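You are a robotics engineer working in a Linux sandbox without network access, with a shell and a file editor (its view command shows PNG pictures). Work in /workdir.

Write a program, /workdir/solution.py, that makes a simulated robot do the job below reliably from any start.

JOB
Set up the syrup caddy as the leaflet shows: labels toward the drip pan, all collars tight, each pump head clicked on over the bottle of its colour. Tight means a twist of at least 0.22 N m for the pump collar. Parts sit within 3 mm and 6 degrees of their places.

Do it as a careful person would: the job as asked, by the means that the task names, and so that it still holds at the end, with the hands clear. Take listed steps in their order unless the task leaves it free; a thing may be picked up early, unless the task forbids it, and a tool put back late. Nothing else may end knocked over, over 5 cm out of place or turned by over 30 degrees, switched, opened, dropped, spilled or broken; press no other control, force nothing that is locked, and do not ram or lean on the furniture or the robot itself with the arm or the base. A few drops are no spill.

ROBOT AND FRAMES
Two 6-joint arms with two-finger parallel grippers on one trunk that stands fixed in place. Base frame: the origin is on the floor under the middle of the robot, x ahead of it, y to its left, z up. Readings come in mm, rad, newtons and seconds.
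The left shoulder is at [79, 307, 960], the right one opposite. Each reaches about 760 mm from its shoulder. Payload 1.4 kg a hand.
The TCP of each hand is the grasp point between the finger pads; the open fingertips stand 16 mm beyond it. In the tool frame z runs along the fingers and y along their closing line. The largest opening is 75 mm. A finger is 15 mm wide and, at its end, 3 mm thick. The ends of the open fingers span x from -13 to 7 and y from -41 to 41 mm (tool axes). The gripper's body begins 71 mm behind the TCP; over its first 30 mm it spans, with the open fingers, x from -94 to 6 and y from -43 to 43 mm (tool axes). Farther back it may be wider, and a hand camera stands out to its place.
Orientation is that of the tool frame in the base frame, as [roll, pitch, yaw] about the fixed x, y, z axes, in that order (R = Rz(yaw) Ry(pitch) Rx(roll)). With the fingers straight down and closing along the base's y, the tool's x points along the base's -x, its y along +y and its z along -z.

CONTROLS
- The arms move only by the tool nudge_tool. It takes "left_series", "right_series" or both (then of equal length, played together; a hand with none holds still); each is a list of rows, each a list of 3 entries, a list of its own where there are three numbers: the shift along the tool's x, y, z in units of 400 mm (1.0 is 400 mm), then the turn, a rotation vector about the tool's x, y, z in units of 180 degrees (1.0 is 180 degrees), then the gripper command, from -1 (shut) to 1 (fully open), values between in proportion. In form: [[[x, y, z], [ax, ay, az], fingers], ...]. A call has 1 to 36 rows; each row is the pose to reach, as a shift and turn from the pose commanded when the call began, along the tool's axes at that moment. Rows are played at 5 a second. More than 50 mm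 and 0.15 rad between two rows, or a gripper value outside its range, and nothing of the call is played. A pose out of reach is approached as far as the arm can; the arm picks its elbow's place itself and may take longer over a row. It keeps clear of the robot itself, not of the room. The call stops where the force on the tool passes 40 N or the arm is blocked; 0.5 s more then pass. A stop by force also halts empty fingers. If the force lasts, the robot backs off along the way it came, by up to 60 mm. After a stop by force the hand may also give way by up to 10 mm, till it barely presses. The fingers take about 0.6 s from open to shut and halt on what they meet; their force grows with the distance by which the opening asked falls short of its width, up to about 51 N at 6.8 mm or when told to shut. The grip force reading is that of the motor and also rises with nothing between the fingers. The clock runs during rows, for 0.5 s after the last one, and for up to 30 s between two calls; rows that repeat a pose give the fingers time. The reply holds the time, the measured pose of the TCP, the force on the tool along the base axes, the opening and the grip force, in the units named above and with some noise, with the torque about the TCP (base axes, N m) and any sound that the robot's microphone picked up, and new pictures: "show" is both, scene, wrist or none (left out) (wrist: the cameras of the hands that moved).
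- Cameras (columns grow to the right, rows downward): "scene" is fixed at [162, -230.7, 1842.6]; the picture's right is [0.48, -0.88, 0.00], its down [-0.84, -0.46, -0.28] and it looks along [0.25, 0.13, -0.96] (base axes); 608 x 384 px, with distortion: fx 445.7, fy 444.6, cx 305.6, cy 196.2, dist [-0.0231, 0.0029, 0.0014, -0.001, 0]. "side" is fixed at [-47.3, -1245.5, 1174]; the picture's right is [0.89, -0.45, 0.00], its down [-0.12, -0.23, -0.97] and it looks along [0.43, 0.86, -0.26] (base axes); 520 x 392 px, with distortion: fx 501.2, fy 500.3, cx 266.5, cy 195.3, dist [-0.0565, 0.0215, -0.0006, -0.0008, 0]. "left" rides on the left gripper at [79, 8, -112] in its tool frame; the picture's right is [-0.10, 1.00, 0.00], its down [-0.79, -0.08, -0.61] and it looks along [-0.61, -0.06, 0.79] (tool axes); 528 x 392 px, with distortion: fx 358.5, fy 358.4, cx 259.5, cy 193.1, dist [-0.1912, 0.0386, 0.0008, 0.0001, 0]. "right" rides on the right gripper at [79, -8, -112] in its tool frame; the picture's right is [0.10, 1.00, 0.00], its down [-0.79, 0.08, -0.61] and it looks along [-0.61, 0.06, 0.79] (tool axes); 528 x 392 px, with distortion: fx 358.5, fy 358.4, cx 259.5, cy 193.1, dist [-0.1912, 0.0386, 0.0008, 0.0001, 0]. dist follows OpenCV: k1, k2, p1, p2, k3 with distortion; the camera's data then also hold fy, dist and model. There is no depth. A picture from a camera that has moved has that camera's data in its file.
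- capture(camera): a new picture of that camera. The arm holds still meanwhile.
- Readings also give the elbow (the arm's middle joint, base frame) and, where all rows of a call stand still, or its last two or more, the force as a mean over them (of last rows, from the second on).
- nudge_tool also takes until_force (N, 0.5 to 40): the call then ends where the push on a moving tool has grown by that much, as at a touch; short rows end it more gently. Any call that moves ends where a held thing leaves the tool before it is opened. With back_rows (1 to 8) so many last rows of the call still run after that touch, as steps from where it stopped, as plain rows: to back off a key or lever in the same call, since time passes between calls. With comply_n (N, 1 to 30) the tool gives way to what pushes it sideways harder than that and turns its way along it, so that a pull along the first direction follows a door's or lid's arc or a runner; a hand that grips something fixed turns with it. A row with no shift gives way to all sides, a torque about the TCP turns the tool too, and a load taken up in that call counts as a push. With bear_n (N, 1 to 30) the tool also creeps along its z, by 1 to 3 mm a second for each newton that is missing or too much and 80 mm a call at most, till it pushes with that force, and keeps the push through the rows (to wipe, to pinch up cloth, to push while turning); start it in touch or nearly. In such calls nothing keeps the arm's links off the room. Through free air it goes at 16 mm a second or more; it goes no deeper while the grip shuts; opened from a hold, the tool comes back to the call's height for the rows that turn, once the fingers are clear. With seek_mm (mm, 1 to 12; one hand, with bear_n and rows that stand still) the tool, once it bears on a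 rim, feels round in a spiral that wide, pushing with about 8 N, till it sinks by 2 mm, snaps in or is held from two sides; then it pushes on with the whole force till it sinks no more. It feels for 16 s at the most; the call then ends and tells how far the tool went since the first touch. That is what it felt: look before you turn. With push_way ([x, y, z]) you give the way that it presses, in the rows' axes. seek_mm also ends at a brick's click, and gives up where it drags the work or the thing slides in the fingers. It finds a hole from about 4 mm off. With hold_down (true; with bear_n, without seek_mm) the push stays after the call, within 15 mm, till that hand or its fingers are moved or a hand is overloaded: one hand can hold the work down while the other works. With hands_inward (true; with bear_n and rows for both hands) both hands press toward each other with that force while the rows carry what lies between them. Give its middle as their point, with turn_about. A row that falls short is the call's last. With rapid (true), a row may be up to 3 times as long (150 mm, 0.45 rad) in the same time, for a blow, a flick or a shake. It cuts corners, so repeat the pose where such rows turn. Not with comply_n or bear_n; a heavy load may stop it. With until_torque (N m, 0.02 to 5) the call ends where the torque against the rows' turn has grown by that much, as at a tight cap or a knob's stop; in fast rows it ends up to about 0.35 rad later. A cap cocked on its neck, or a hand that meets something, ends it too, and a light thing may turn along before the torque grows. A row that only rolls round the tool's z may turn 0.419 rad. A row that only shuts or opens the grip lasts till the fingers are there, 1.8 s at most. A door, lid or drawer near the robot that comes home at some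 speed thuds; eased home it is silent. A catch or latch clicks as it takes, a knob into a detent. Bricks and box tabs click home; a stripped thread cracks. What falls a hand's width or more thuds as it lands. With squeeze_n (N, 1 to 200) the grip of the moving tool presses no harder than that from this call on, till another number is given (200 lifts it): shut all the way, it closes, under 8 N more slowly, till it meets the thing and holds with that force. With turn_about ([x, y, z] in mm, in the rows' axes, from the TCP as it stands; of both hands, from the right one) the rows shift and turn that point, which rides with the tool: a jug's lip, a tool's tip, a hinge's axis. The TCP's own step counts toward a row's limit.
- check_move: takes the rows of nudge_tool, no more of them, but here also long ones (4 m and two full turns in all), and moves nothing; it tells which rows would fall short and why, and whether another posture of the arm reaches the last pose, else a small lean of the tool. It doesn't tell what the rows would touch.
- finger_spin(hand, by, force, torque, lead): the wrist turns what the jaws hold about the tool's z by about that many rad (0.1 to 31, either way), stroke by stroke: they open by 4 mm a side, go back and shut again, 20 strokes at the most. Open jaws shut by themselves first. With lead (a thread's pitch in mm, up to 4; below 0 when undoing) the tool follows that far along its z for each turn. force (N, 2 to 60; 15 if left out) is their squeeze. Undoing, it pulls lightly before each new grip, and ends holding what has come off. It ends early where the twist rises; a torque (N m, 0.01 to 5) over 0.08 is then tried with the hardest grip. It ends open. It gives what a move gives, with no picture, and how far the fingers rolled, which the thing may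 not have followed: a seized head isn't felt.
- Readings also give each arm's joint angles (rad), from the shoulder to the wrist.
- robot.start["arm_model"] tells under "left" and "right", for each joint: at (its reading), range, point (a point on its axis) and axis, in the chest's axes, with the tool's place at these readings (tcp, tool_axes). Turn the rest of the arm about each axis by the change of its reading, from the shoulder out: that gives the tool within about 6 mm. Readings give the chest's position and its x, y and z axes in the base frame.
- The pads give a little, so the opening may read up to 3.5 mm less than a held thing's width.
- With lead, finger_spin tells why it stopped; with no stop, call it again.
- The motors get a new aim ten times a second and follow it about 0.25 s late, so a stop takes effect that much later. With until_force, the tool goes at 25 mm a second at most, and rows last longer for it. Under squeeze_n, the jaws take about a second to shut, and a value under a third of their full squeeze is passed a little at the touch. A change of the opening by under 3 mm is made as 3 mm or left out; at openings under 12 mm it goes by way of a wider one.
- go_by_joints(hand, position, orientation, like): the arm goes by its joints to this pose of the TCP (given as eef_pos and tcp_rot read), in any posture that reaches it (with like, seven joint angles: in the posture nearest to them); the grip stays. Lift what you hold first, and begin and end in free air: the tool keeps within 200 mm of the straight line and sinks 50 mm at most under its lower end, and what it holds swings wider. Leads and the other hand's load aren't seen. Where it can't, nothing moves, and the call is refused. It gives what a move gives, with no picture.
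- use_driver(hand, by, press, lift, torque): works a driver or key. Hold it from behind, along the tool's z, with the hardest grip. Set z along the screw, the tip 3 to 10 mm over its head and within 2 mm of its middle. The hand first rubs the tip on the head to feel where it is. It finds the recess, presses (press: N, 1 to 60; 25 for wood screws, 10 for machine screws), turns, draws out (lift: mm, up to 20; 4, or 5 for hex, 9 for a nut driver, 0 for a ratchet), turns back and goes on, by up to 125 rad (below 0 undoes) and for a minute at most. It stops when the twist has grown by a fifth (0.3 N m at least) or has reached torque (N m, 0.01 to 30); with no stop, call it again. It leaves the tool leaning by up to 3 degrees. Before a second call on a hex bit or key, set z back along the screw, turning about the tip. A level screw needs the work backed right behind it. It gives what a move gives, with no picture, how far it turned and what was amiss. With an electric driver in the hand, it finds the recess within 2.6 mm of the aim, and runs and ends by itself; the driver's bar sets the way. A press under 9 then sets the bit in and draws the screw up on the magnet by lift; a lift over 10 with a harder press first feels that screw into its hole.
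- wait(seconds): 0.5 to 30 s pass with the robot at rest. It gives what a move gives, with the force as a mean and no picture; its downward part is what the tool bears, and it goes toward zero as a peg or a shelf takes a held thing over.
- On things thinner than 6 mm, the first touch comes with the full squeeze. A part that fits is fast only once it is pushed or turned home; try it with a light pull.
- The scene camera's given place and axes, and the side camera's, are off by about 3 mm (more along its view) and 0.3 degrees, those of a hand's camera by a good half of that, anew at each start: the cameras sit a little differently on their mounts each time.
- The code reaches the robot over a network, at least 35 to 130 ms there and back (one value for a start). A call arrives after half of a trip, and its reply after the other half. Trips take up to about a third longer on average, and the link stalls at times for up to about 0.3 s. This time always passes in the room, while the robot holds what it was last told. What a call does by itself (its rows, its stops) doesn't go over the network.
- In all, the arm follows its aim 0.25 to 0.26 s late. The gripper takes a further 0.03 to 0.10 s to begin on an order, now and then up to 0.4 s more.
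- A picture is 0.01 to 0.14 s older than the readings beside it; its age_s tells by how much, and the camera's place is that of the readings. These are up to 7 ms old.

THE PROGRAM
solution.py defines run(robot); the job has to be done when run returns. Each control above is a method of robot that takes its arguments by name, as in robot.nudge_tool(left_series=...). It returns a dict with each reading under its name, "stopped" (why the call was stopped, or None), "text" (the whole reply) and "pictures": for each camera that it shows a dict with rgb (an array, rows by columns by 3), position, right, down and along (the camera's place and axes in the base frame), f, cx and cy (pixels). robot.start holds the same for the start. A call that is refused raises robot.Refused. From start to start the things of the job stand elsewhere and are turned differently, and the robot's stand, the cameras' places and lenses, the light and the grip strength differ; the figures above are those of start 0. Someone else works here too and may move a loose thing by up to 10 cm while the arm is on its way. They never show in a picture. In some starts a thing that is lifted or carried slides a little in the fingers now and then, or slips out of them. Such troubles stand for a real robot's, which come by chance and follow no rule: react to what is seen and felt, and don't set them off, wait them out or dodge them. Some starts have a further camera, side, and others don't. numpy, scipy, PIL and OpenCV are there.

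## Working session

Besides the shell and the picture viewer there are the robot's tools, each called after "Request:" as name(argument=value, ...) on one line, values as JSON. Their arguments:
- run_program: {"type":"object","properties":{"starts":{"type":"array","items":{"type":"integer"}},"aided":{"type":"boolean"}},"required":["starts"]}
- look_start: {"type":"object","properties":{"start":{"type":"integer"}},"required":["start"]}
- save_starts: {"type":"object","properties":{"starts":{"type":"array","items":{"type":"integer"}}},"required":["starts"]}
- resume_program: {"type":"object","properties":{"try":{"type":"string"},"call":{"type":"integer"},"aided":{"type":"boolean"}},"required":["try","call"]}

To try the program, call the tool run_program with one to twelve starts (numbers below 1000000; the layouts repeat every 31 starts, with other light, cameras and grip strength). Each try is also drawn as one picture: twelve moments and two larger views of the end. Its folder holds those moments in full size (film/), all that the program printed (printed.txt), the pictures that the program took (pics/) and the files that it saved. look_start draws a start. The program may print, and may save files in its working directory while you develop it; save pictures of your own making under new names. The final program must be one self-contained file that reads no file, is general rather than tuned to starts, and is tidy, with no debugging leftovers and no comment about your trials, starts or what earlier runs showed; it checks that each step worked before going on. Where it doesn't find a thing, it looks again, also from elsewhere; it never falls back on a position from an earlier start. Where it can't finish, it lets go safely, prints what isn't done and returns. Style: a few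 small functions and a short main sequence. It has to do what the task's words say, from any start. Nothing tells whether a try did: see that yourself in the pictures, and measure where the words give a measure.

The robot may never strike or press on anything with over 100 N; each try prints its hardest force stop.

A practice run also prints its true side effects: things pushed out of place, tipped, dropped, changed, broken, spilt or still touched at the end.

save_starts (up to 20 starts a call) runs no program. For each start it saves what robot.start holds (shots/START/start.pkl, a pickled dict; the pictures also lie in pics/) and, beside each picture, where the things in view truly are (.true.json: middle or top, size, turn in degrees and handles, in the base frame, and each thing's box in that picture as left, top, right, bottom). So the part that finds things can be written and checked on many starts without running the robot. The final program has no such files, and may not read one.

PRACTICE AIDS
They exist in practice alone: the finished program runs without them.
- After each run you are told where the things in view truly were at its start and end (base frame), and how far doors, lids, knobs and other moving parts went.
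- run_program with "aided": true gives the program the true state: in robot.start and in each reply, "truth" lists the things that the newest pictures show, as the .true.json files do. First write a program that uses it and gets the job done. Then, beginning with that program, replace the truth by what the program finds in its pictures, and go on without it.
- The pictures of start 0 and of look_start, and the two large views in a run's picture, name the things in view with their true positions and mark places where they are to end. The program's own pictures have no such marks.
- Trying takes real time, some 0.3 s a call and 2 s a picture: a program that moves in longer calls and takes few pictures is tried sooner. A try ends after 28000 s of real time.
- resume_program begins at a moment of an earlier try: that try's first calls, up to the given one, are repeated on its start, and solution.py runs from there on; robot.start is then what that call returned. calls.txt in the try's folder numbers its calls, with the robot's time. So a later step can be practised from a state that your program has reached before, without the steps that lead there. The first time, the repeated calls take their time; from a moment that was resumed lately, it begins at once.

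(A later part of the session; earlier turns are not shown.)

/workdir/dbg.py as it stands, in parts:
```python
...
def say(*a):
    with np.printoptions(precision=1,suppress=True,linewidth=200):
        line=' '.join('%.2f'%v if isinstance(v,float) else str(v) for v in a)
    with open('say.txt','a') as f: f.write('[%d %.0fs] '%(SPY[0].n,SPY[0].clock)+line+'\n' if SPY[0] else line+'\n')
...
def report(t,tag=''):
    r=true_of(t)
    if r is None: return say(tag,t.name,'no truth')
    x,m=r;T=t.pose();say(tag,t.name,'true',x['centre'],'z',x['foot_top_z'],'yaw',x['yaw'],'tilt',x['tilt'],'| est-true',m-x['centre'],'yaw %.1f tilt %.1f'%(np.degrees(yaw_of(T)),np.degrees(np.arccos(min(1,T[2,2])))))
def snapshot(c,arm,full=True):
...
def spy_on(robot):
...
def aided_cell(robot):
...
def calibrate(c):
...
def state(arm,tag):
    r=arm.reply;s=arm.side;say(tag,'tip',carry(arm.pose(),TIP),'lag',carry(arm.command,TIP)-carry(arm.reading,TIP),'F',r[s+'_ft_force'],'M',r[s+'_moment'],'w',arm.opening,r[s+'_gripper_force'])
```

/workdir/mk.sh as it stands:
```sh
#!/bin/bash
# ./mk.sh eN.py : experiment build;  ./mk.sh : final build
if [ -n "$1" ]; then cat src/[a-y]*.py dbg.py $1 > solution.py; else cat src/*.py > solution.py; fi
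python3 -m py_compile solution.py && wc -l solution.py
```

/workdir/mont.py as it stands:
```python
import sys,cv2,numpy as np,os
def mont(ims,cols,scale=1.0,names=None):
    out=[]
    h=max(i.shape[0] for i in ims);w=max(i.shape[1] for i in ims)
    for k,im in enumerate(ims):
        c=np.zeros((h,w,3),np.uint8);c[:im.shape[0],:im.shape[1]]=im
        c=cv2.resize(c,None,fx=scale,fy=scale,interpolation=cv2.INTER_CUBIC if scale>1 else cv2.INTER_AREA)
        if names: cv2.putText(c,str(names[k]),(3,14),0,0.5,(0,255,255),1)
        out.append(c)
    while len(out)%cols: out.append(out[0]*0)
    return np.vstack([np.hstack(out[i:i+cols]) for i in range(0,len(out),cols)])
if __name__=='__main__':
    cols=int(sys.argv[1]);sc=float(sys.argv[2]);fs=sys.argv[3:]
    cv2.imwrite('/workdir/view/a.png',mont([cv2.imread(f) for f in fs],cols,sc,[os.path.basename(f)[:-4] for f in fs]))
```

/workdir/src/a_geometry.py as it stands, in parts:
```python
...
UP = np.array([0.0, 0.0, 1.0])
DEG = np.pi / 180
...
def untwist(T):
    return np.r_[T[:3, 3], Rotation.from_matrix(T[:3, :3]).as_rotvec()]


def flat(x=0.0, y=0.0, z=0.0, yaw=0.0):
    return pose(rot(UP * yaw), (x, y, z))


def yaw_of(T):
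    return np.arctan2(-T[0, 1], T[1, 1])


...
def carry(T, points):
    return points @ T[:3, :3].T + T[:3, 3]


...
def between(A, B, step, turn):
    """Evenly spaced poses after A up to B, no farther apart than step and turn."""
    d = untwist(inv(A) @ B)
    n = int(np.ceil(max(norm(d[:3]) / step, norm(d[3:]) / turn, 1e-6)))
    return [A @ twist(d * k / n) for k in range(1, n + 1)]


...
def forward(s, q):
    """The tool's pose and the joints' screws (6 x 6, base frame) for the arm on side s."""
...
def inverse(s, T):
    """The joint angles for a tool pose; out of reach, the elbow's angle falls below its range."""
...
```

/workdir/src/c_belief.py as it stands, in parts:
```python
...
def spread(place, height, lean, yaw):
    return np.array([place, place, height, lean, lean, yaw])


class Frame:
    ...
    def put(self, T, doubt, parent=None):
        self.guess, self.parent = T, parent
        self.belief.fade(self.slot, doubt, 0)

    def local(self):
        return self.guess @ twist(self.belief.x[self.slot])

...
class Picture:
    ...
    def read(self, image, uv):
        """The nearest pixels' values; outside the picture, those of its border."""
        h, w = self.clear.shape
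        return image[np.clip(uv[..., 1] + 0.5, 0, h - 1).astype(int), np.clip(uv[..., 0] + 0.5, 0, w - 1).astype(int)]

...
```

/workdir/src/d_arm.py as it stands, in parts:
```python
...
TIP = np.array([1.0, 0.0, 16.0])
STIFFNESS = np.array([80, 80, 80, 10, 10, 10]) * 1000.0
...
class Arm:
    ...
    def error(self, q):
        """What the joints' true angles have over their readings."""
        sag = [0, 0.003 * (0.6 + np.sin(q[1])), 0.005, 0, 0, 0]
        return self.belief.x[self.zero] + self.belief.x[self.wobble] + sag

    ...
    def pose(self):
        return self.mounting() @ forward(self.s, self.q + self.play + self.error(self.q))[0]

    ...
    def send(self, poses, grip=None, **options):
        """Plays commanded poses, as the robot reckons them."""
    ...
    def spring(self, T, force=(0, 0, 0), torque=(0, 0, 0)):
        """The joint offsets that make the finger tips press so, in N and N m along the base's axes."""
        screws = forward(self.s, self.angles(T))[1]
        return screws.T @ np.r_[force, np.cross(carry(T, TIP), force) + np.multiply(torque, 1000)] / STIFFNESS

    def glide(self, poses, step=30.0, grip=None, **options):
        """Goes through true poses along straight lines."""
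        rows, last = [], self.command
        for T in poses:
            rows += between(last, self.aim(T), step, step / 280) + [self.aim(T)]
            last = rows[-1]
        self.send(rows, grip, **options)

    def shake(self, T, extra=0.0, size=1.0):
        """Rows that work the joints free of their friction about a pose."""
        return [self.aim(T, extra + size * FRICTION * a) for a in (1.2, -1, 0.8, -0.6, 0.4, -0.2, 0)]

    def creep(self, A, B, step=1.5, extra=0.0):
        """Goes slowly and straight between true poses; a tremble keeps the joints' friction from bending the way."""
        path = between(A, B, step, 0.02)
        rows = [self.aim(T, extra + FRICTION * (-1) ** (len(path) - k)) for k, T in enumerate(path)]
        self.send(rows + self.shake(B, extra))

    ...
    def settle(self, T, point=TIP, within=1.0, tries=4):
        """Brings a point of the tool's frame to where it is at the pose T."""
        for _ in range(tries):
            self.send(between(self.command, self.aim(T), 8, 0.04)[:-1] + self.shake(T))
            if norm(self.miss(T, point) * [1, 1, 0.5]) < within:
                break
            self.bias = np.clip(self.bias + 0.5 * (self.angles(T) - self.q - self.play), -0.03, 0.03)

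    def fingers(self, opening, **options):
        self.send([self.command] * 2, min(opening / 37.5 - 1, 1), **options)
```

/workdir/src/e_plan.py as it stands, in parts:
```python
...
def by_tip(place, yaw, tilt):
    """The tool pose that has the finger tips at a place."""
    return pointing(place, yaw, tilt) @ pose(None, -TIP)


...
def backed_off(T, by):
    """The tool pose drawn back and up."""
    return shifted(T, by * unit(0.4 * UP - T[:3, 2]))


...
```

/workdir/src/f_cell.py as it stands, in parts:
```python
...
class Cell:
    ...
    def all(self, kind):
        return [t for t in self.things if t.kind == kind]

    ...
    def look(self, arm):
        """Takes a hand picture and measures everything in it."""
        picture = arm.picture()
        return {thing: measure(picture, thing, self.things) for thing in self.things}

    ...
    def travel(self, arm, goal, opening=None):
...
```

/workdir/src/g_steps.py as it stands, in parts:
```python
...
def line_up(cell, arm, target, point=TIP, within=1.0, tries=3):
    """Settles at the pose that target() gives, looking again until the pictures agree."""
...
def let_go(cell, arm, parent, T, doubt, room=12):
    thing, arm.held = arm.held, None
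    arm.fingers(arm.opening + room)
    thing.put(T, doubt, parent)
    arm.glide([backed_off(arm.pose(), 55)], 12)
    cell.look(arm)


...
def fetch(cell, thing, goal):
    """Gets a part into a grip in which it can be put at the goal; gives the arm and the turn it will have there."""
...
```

```bash
cd /workdir && cut -c1-200 runs/012_start28/say.txt | sed -n '3,26p;60,200p'; ls runs/012_start28/o/*.jpg | xargs -n1 basename | tr '\n' ' '
```

```text
[22 467s] move pump right True tilt 25.00 yaws [-4. 18.] [495. -94. 777.]
[30 481s]   look q=0.41 w=13.3 pump true [330.0, -351.0, 819.0] z [752.0, 886.0] yaw -94.00 tilt 0 | est-true [-0.3 -0.3  0.1] yaw -3.9 tilt 0.3
[32 485s]   look q=0.52 w=12.9 pump true [328.0, -350.0, 922.0] z [854.0, 989.0] yaw -94.00 tilt 1 | est-true [ 0.6 -0.8 -0.2] yaw -3.9 tilt 0.5
[34 490s]   look q=0.57 w=12.9 pump true [493.0, -94.0, 960.0] z [893.0, 1027.0] yaw -72.00 tilt 0 | est-true [ 1.3 -0.6  0.2] yaw 18.5 tilt 0.5
[39 498s]   look q=0.58 w=12.9 pump true [494.0, -92.0, 948.0] z [881.0, 1015.0] yaw -72.00 tilt 1 | est-true [ 0.4 -1.3  0.1] yaw 18.3 tilt 0.5
[39 498s] hover 106 [ -0.8   0.2 103.7  -0.2   0.4  -0. ]
[40 505s] down 40 [-2.   0.5 36.3 -0.2  0.5  0.2]
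[40 505s] down tip [494.3 -93.2 919.9] lag [0.8 1.8 5.5] F [-0.9, 0.3, -1.1] M [-0.02, -0.01, 0.0] w 12.90 25.50
[41 505s]   look q=0.62 w=12.9 pump true [493.0, -94.0, 881.0] z [813.0, 948.0] yaw -72.00 tilt 1 | est-true [ 0.7 -0.7 -0.2] yaw 18.5 tilt 0.8
[45 512s]   look q=0.63 w=12.9 pump true [494.0, -93.0, 883.0] z [816.0, 951.0] yaw -72.00 tilt 0 | est-true [ 0.6 -0.7  0.5] yaw 18.5 tilt 0.3
[45 512s] hover 40 [-0.5  0.1 39.1 -0.1  0.1  0. ]
[46 517s] down -4 [ 3.3  0.9  1.3  0.1 -0.8  0. ]
[46 517s] down tip [496.9 -92.7 884.8] lag [-0.3  0.7 -1.3] F [1.6, -0.1, 1.5] M [0.02, 0.05, -0.02] w 12.90 25.80
[47 517s]   look q=0.54 w=12.9 pump true [496.0, -92.0, 845.0] z [778.0, 912.0] yaw -72.00 tilt 0 | est-true [ 0.3 -1.  -0.4] yaw 18.4 tilt 0.7
[50 520s]  pump true [496.0, -93.0, 845.0] z [778.0, 912.0] yaw -72.00 tilt 0 | est-true [-0.9 -0.6  0.7] yaw -101.2 tilt 0.2
[50 520s]  yellow bottle true [495.0, -93.0, 815.0] z [752.0, 878.0] yaw -101.00 tilt 0 | est-true [ 0.  -0.8 -0.5] yaw -101.2 tilt 0.1
[50 520s] move pump right True tilt 25.00 yaws [-4. 19.] [ 481. -169.  778.]
[60 537s]   look q=0.25 w=12.9 pump true [388.0, -355.0, 819.0] z [752.0, 886.0] yaw -94.00 tilt 0 | est-true [ 0.9 -1.6 -0.2] yaw -4.0 tilt 0.1
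[62 541s]   look q=0.61 w=12.9 pump true [386.0, -355.0, 917.0] z [850.0, 984.0] yaw -94.00 tilt 1 | est-true [ 0.  -0.9  1.1] yaw -4.0 tilt 0.3
[64 545s]   look q=0.65 w=12.9 pump true [480.0, -169.0, 951.0] z [883.0, 1018.0] yaw -71.00 tilt 2 | est-true [-0.2 -1.9  1.7] yaw 19.0 tilt 1.3
[69 554s]   look q=0.62 w=12.9 pump true [481.0, -168.0, 949.0] z [882.0, 1016.0] yaw -71.00 tilt 0 | est-true [-0.6 -1.6  1.3] yaw 19.4 tilt 0.0
[69 554s] hover 106 [ -0.4   0.1 105.7  -0.   -0.    0.1]
[70 561s] down 40 [ 0.5 -0.5 41.4 -0.1 -0.1 -0. ]
[70 561s] down tip [ 482.2 -169.7  924.2] lag [1.5 1.3 1.5] F [0.2, -0.1, 0.3] M [-0.01, 0.02, 0.02] w 12.90 31.50
[133 672s] down tip [ 482.2 -170.3  906.1] lag [0.1 0.6 1.3] F [0.3, -0.7, 0.0] M [-0.05, 0.01, -0.01] w 34.30 26.30
[134 672s]   look q=0.71 w=34.3 collar true [481.0, -169.0, 911.0] z [903.0, 919.0] yaw 4.00 tilt 0 | est-true [ 1.  -0.7 -0.3] yaw 19.1 tilt 0.3
[139 681s]   look q=0.72 w=34.3 collar true [479.0, -171.0, 911.0] z [903.0, 919.0] yaw 4.00 tilt 0 | est-true [ 1.9  0.3 -0.9] yaw 19.0 tilt 0.2
[144 690s]   look q=0.75 w=34.3 collar true [478.0, -169.0, 913.0] z [905.0, 920.0] yaw 4.00 tilt 0 | est-true [ 1.5 -0.6 -1.3] yaw 19.2 tilt 0.4
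[148 696s]   look q=0.72 w=34.3 collar true [479.0, -169.0, 912.0] z [904.0, 920.0] yaw 4.00 tilt 0 | est-true [ 1.9 -0.5 -0.4] yaw 19.1 tilt 0.1
[148 696s] hover 32 [-0.2  0.2 32.1 -0.1  0.  -0. ]
[149 702s] down -10 [ 1.1 -0.1  1.7 -0.1 -0.7  0. ]
[149 702s] down tip [ 482.6 -169.8  876.4] lag [-0.1 -0.8 -9.2] F [-1.5, -0.8, 4.5] M [0.03, 0.08, -0.03] w 34.30 26.10
[150 702s]   look q=0.5 w=34.3 collar true [481.0, -169.0, 882.0] z [874.0, 890.0] yaw 5.00 tilt 0 | est-true [ 1.2 -0.4 -0.9] yaw 19.1 tilt 0.7
[153 706s]  collar true [481.0, -170.0, 882.0] z [874.0, 890.0] yaw 5.00 tilt 0 | est-true [ 0.8  0.2 -0.8] yaw -100.9 tilt 0.1
[153 706s]  red bottle true [481.0, -170.0, 815.0] z [752.0, 878.0] yaw -100.00 tilt 0 | est-true [ 0.2  0.3 -0.2] yaw -100.9 tilt 0.0
0011.jpg 0013.jpg 0015.jpg 0018.jpg 0020.jpg 0022.jpg 0025.jpg 0027.jpg 0030.jpg 0032.jpg 0034.jpg 0039.jpg 0041.jpg 0045.jpg 0047.jpg 0050.jpg 0053.jpg 0056.jpg 0060.jpg 0062.jpg 0064.jpg 0069.jpg 0071.jpg 0075.jpg 0077.jpg 0080.jpg 0083.jpg 0085.jpg 0089.jpg 0091.jpg 0093.jpg 0098.jpg 0100.jpg 0102.jpg 0104.jpg 0107.jpg 0110.jpg 0113.jpg 0116.jpg 0118.jpg 0120.jpg 0125.jpg 0130.jpg 0132.jpg 0134.jpg 0139.jpg 0144.jpg 0148.jpg 0150.jpg 0153.jpg 
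```

```bash
cd /workdir/runs/012_start28 && python3 /workdir/mont.py 3 0.5 o/0027.jpg o/0039.jpg o/0045.jpg o/0116.jpg o/0132.jpg o/0150.jpg; tail -2 calls.txt; ls -la --time-style=full-iso o/0011.jpg o/0153.jpg solution.py
```

```text
395 706.0 s nudge_tool
396 706.1 s capture
-rw-r--r-- 1 agent agent  86583 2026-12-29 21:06:42.784209674 +0000 o/0011.jpg
-rw-r--r-- 1 agent agent 106762 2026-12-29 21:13:13.593675623 +0000 o/0153.jpg
-rw-r--r-- 1 agent agent  46134 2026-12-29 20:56:29.647198645 +0000 solution.py
```

View /workdir/view/a.png

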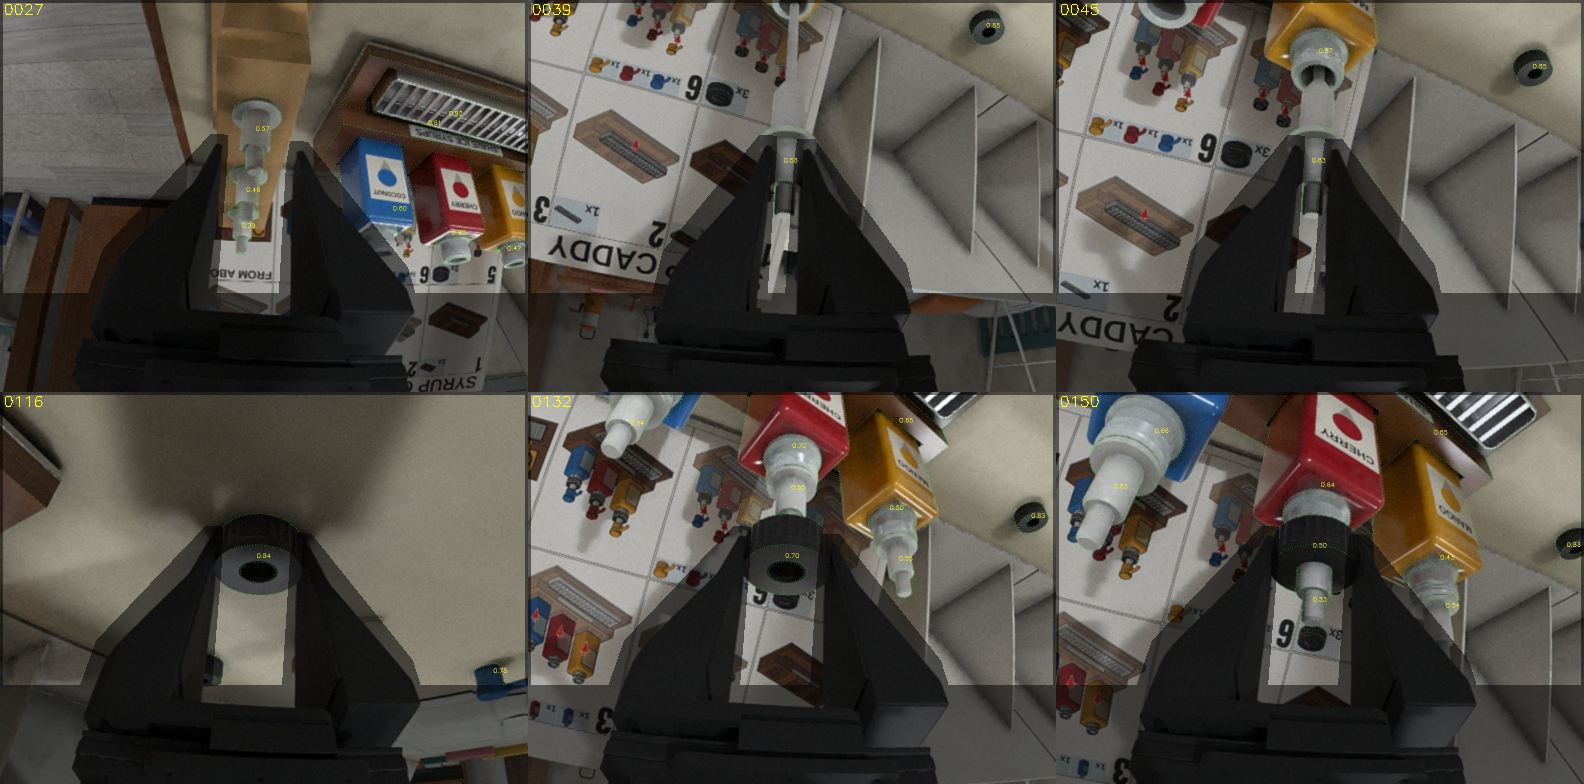

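```bash
cd /workdir && python3 - <<'E'
s=open('src/d_arm.py').read()
s=s.replace('''    def glide(self''','''    def effort(self, point):
        """The force (N) and the torque about a point (N m) that the joints' lag behind the command stands for."""
        lag = inverse(self.s, self.command) - self.q - self.bias
        wrench = np.linalg.solve(forward(self.s, self.q + self.error(self.q))[1].T, STIFFNESS * lag)
        return wrench[:3], (wrench[3:] - np.cross(point, wrench[:3])) / 1000

    def glide(self''')
open('src/d_arm.py','w').write(s)
E
cat > e8.py <<'E'
def insert(cell,arm,seat,stages,low=np.zeros(3)):
    thing=arm.held
    target=lambda h: seat()@flat(z=h)@inv(thing.local())
    cell.travel(arm,target(stages[0]+8));cell.look(arm)
    for h0,h1 in zip(stages,stages[1:]):
        line_up(cell,arm,lambda:target(h0),carry(thing.local(),low),.9,2)
        say('hover',h0,untwist(inv(seat())@thing.pose())*[1,1,1,57,57,57])
        arm.creep(target(h0),target(h1),1.5 if h0-h1<40 else 3);d=untwist(inv(seat())@thing.pose())*[1,1,1,57,57,57];say('down',h1,d);state(arm,'down');cell.look(arm)
def run(robot):
    robot=spy_on(robot);c=aided_cell(robot);caddy=c.all('caddy')[0];arm=c.arms[1];arms=c.arms;c.arms=[arm];calibrate(c);c.arms=arms
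    b=c.all('bottle')[1];k=max(c.all('collar'),key=lambda t:t.pose()[2,3]);p=min(c.all('pump'),key=lambda t:norm(t.pose()[:2,3]-b.pose()[:2,3]))
    G=by_tip((0,0,4.5),0,20*DEG);at=lambda y:flat(*k.pose()[:3,3],y*DEG)@G
    c.travel(arm,backed_off(at(55),50),50);c.look(arm);done=False
    for stroke in range(10):
        arm.settle(at(55),within=1.5);arm.fingers(0,squeeze_n=30);say('grip',arm.opening);z=carry(arm.pose(),TIP)[2]
        last=at(55)
        for y in range(45,-36,-10):
            T=at(y);T[2,3]+=carry(arm.pose(),TIP)[2]-carry(T,TIP)[2]
            arm.creep(last,T,4,arm.spring(T,-3*UP));last=T
            F,M=arm.effort(k.pose()[:3,3]);say('s',stroke,y,'yaw %.1f'%np.degrees(yaw_of(arm.pose())),'tip',carry(arm.pose(),TIP)-b.pose()[:3,3],'F',F,'M',M*100,arm.reply['right_moment'],arm.opening)
            if M[2]<-.25: 
                robot.capture(camera='right');report(k);report(b);report(caddy)
            if M[2]<-1.2: done=True;break
        arm.settle(arm.pose(),within=9);arm.fingers(48);k.put(k.pose(),spread(1,3,.01,.01));c.look(arm);report(k);report(p)
        if done: break
        arm.glide(between(arm.pose(),at(55),30,.3),20)
    arm.glide([backed_off(arm.pose(),55)],12)
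    h=c.all('head')[1];P=flat(z=160)
    arm,turn=fetch(c,h,lambda:b.pose()@P)
    insert(c,arm,lambda:b.pose()@P,[5,-18])
    for f in (5,10,15,20,25,30):
        T=arm.pose();arm.send(arm.shake(T,arm.spring(T,-f*UP)));say(f,untwist(inv(b.pose())@h.pose())*[1,1,1,57,57,57],*arm.effort(carry(arm.pose(),TIP)));say(robot.text);c.look(arm)
    arm.settle(arm.pose(),within=9)
    let_go(c,arm,b,inv(b.pose())@h.pose(),spread(.7,4,.01,.03));report(h);report(k);report(p)
E
./mk.sh e8.py
```

```text
1014 solution.py
```

Request:
resume_program(try="012_start28", call=395, aided=true)

```text
start 28: the program crashed; ended at 1316 s after 242 calls; force stops 0; side effects: sy head1 is still touched; picture: runs/013_start28/film.png
truly, at the start (base frame, mm): syrup caddy middle [452.0, -165.0, 761.0], turned -101.0 degrees; yellow syrup bottle middle [260.0, 124.0, 803.0], turned 38.0 degrees; syrup pump middle [330.0, -351.0, 819.0], turned -94.0 degrees; red syrup bottle middle [485.0, 303.0, 803.0], turned 131.0 degrees; syrup pump middle [390.0, -356.0, 819.0], turned -94.0 degrees; blue syrup bottle middle [493.0, 60.0, 803.0], turned -4.0 degrees; syrup pump middle [449.0, -360.0, 819.0], turned -94.0 degrees; steel drip pan middle [294.0, -121.0, 749.0], turned 92.0 degrees; pump collar middle [221.0, 222.0, 748.0], turned 0.0 degrees; yellow pump head middle [388.0, 135.0, 752.0], turned -104.0 degrees; pump collar middle [377.0, 37.0, 748.0], turned 34.0 degrees; red pump head middle [216.0, -49.0, 752.0], turned 165.0 degrees; pump collar middle [498.0, 129.0, 748.0], turned 16.0 degrees; blue pump head middle [294.0, 277.0, 752.0], turned -84.0 degrees; white welcome box right lid wing middle [294.0, 462.0, 741.0], turned to 0.0 degrees (shut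 90.0, open 0.0); pump rack middle [390.0, -356.0, 796.0], turned -4.0 degrees
truly, at the end (base frame, mm): syrup caddy middle [452.0, -165.0, 761.0], turned -101.0 degrees; yellow syrup bottle middle [495.0, -93.0, 815.0], turned -101.0 degrees; syrup pump middle [496.0, -93.0, 845.0], turned -72.0 degrees; red syrup bottle middle [480.0, -171.0, 815.0], turned -101.0 degrees; syrup pump middle [480.0, -171.0, 845.0], turned -72.0 degrees; blue syrup bottle middle [466.0, -246.0, 815.0], turned -100.0 degrees; syrup pump middle [466.0, -246.0, 845.0], turned -87.0 degrees; steel drip pan middle [415.0, -155.0, 765.0], turned 79.0 degrees; pump collar middle [221.0, 222.0, 748.0], turned 0.0 degrees; yellow pump head middle [388.0, 135.0, 752.0], turned -104.0 degrees; pump collar middle [480.0, -171.0, 877.0], turned -155.0 degrees; red pump head middle [466.0, -170.0, 917.0], turned -102.0 degrees; pump collar middle [498.0, 129.0, 748.0], turned 16.0 degrees; blue pump head middle [294.0, 277.0, 752.0], turned -84.0 degrees; syrup caddy leaflet middle [654.0, -225.0, 873.0], turned -90.0 degrees; pump rack middle [387.0, -355.0, 796.0], turned -4.0 degrees
truly, parts that move: white welcome box right lid wing turns from 90 (shut) to 0 (open) degrees: 0 at the start, 0 to 0 on the way, 0 at the end; white welcome box right back ear turns from 90 (shut) to 0 (open) degrees: 0 at the start, 0 to 0 on the way, 0 at the end; white welcome box lid flap turns from 90 (shut) to 0 (open) degrees: 0 at the start, 0 to 0 on the way, 0 at the end
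Traceback (most recent call last):
  File "solution.py", line 1012, in run
    T=arm.pose();arm.send(arm.shake(T,arm.spring(T,-f*UP)));say(f,untwist(inv(b.pose())@h.pose())*[1,1,1,57,57,57],*arm.effort(carry(arm.pose(),TIP)));say(robot.text);c.look(arm)
                 ~~~~~~~~^^^^^^^^^^^^^^^^^^^^^^^^^^^^^^^^^^
  File "solution.py", line 527, in send
    raise Interrupted(why)
<run_path>.Interrupted: stopped in row 8 (left hand): the arm was blocked; the commanded pose is now the measured one
```

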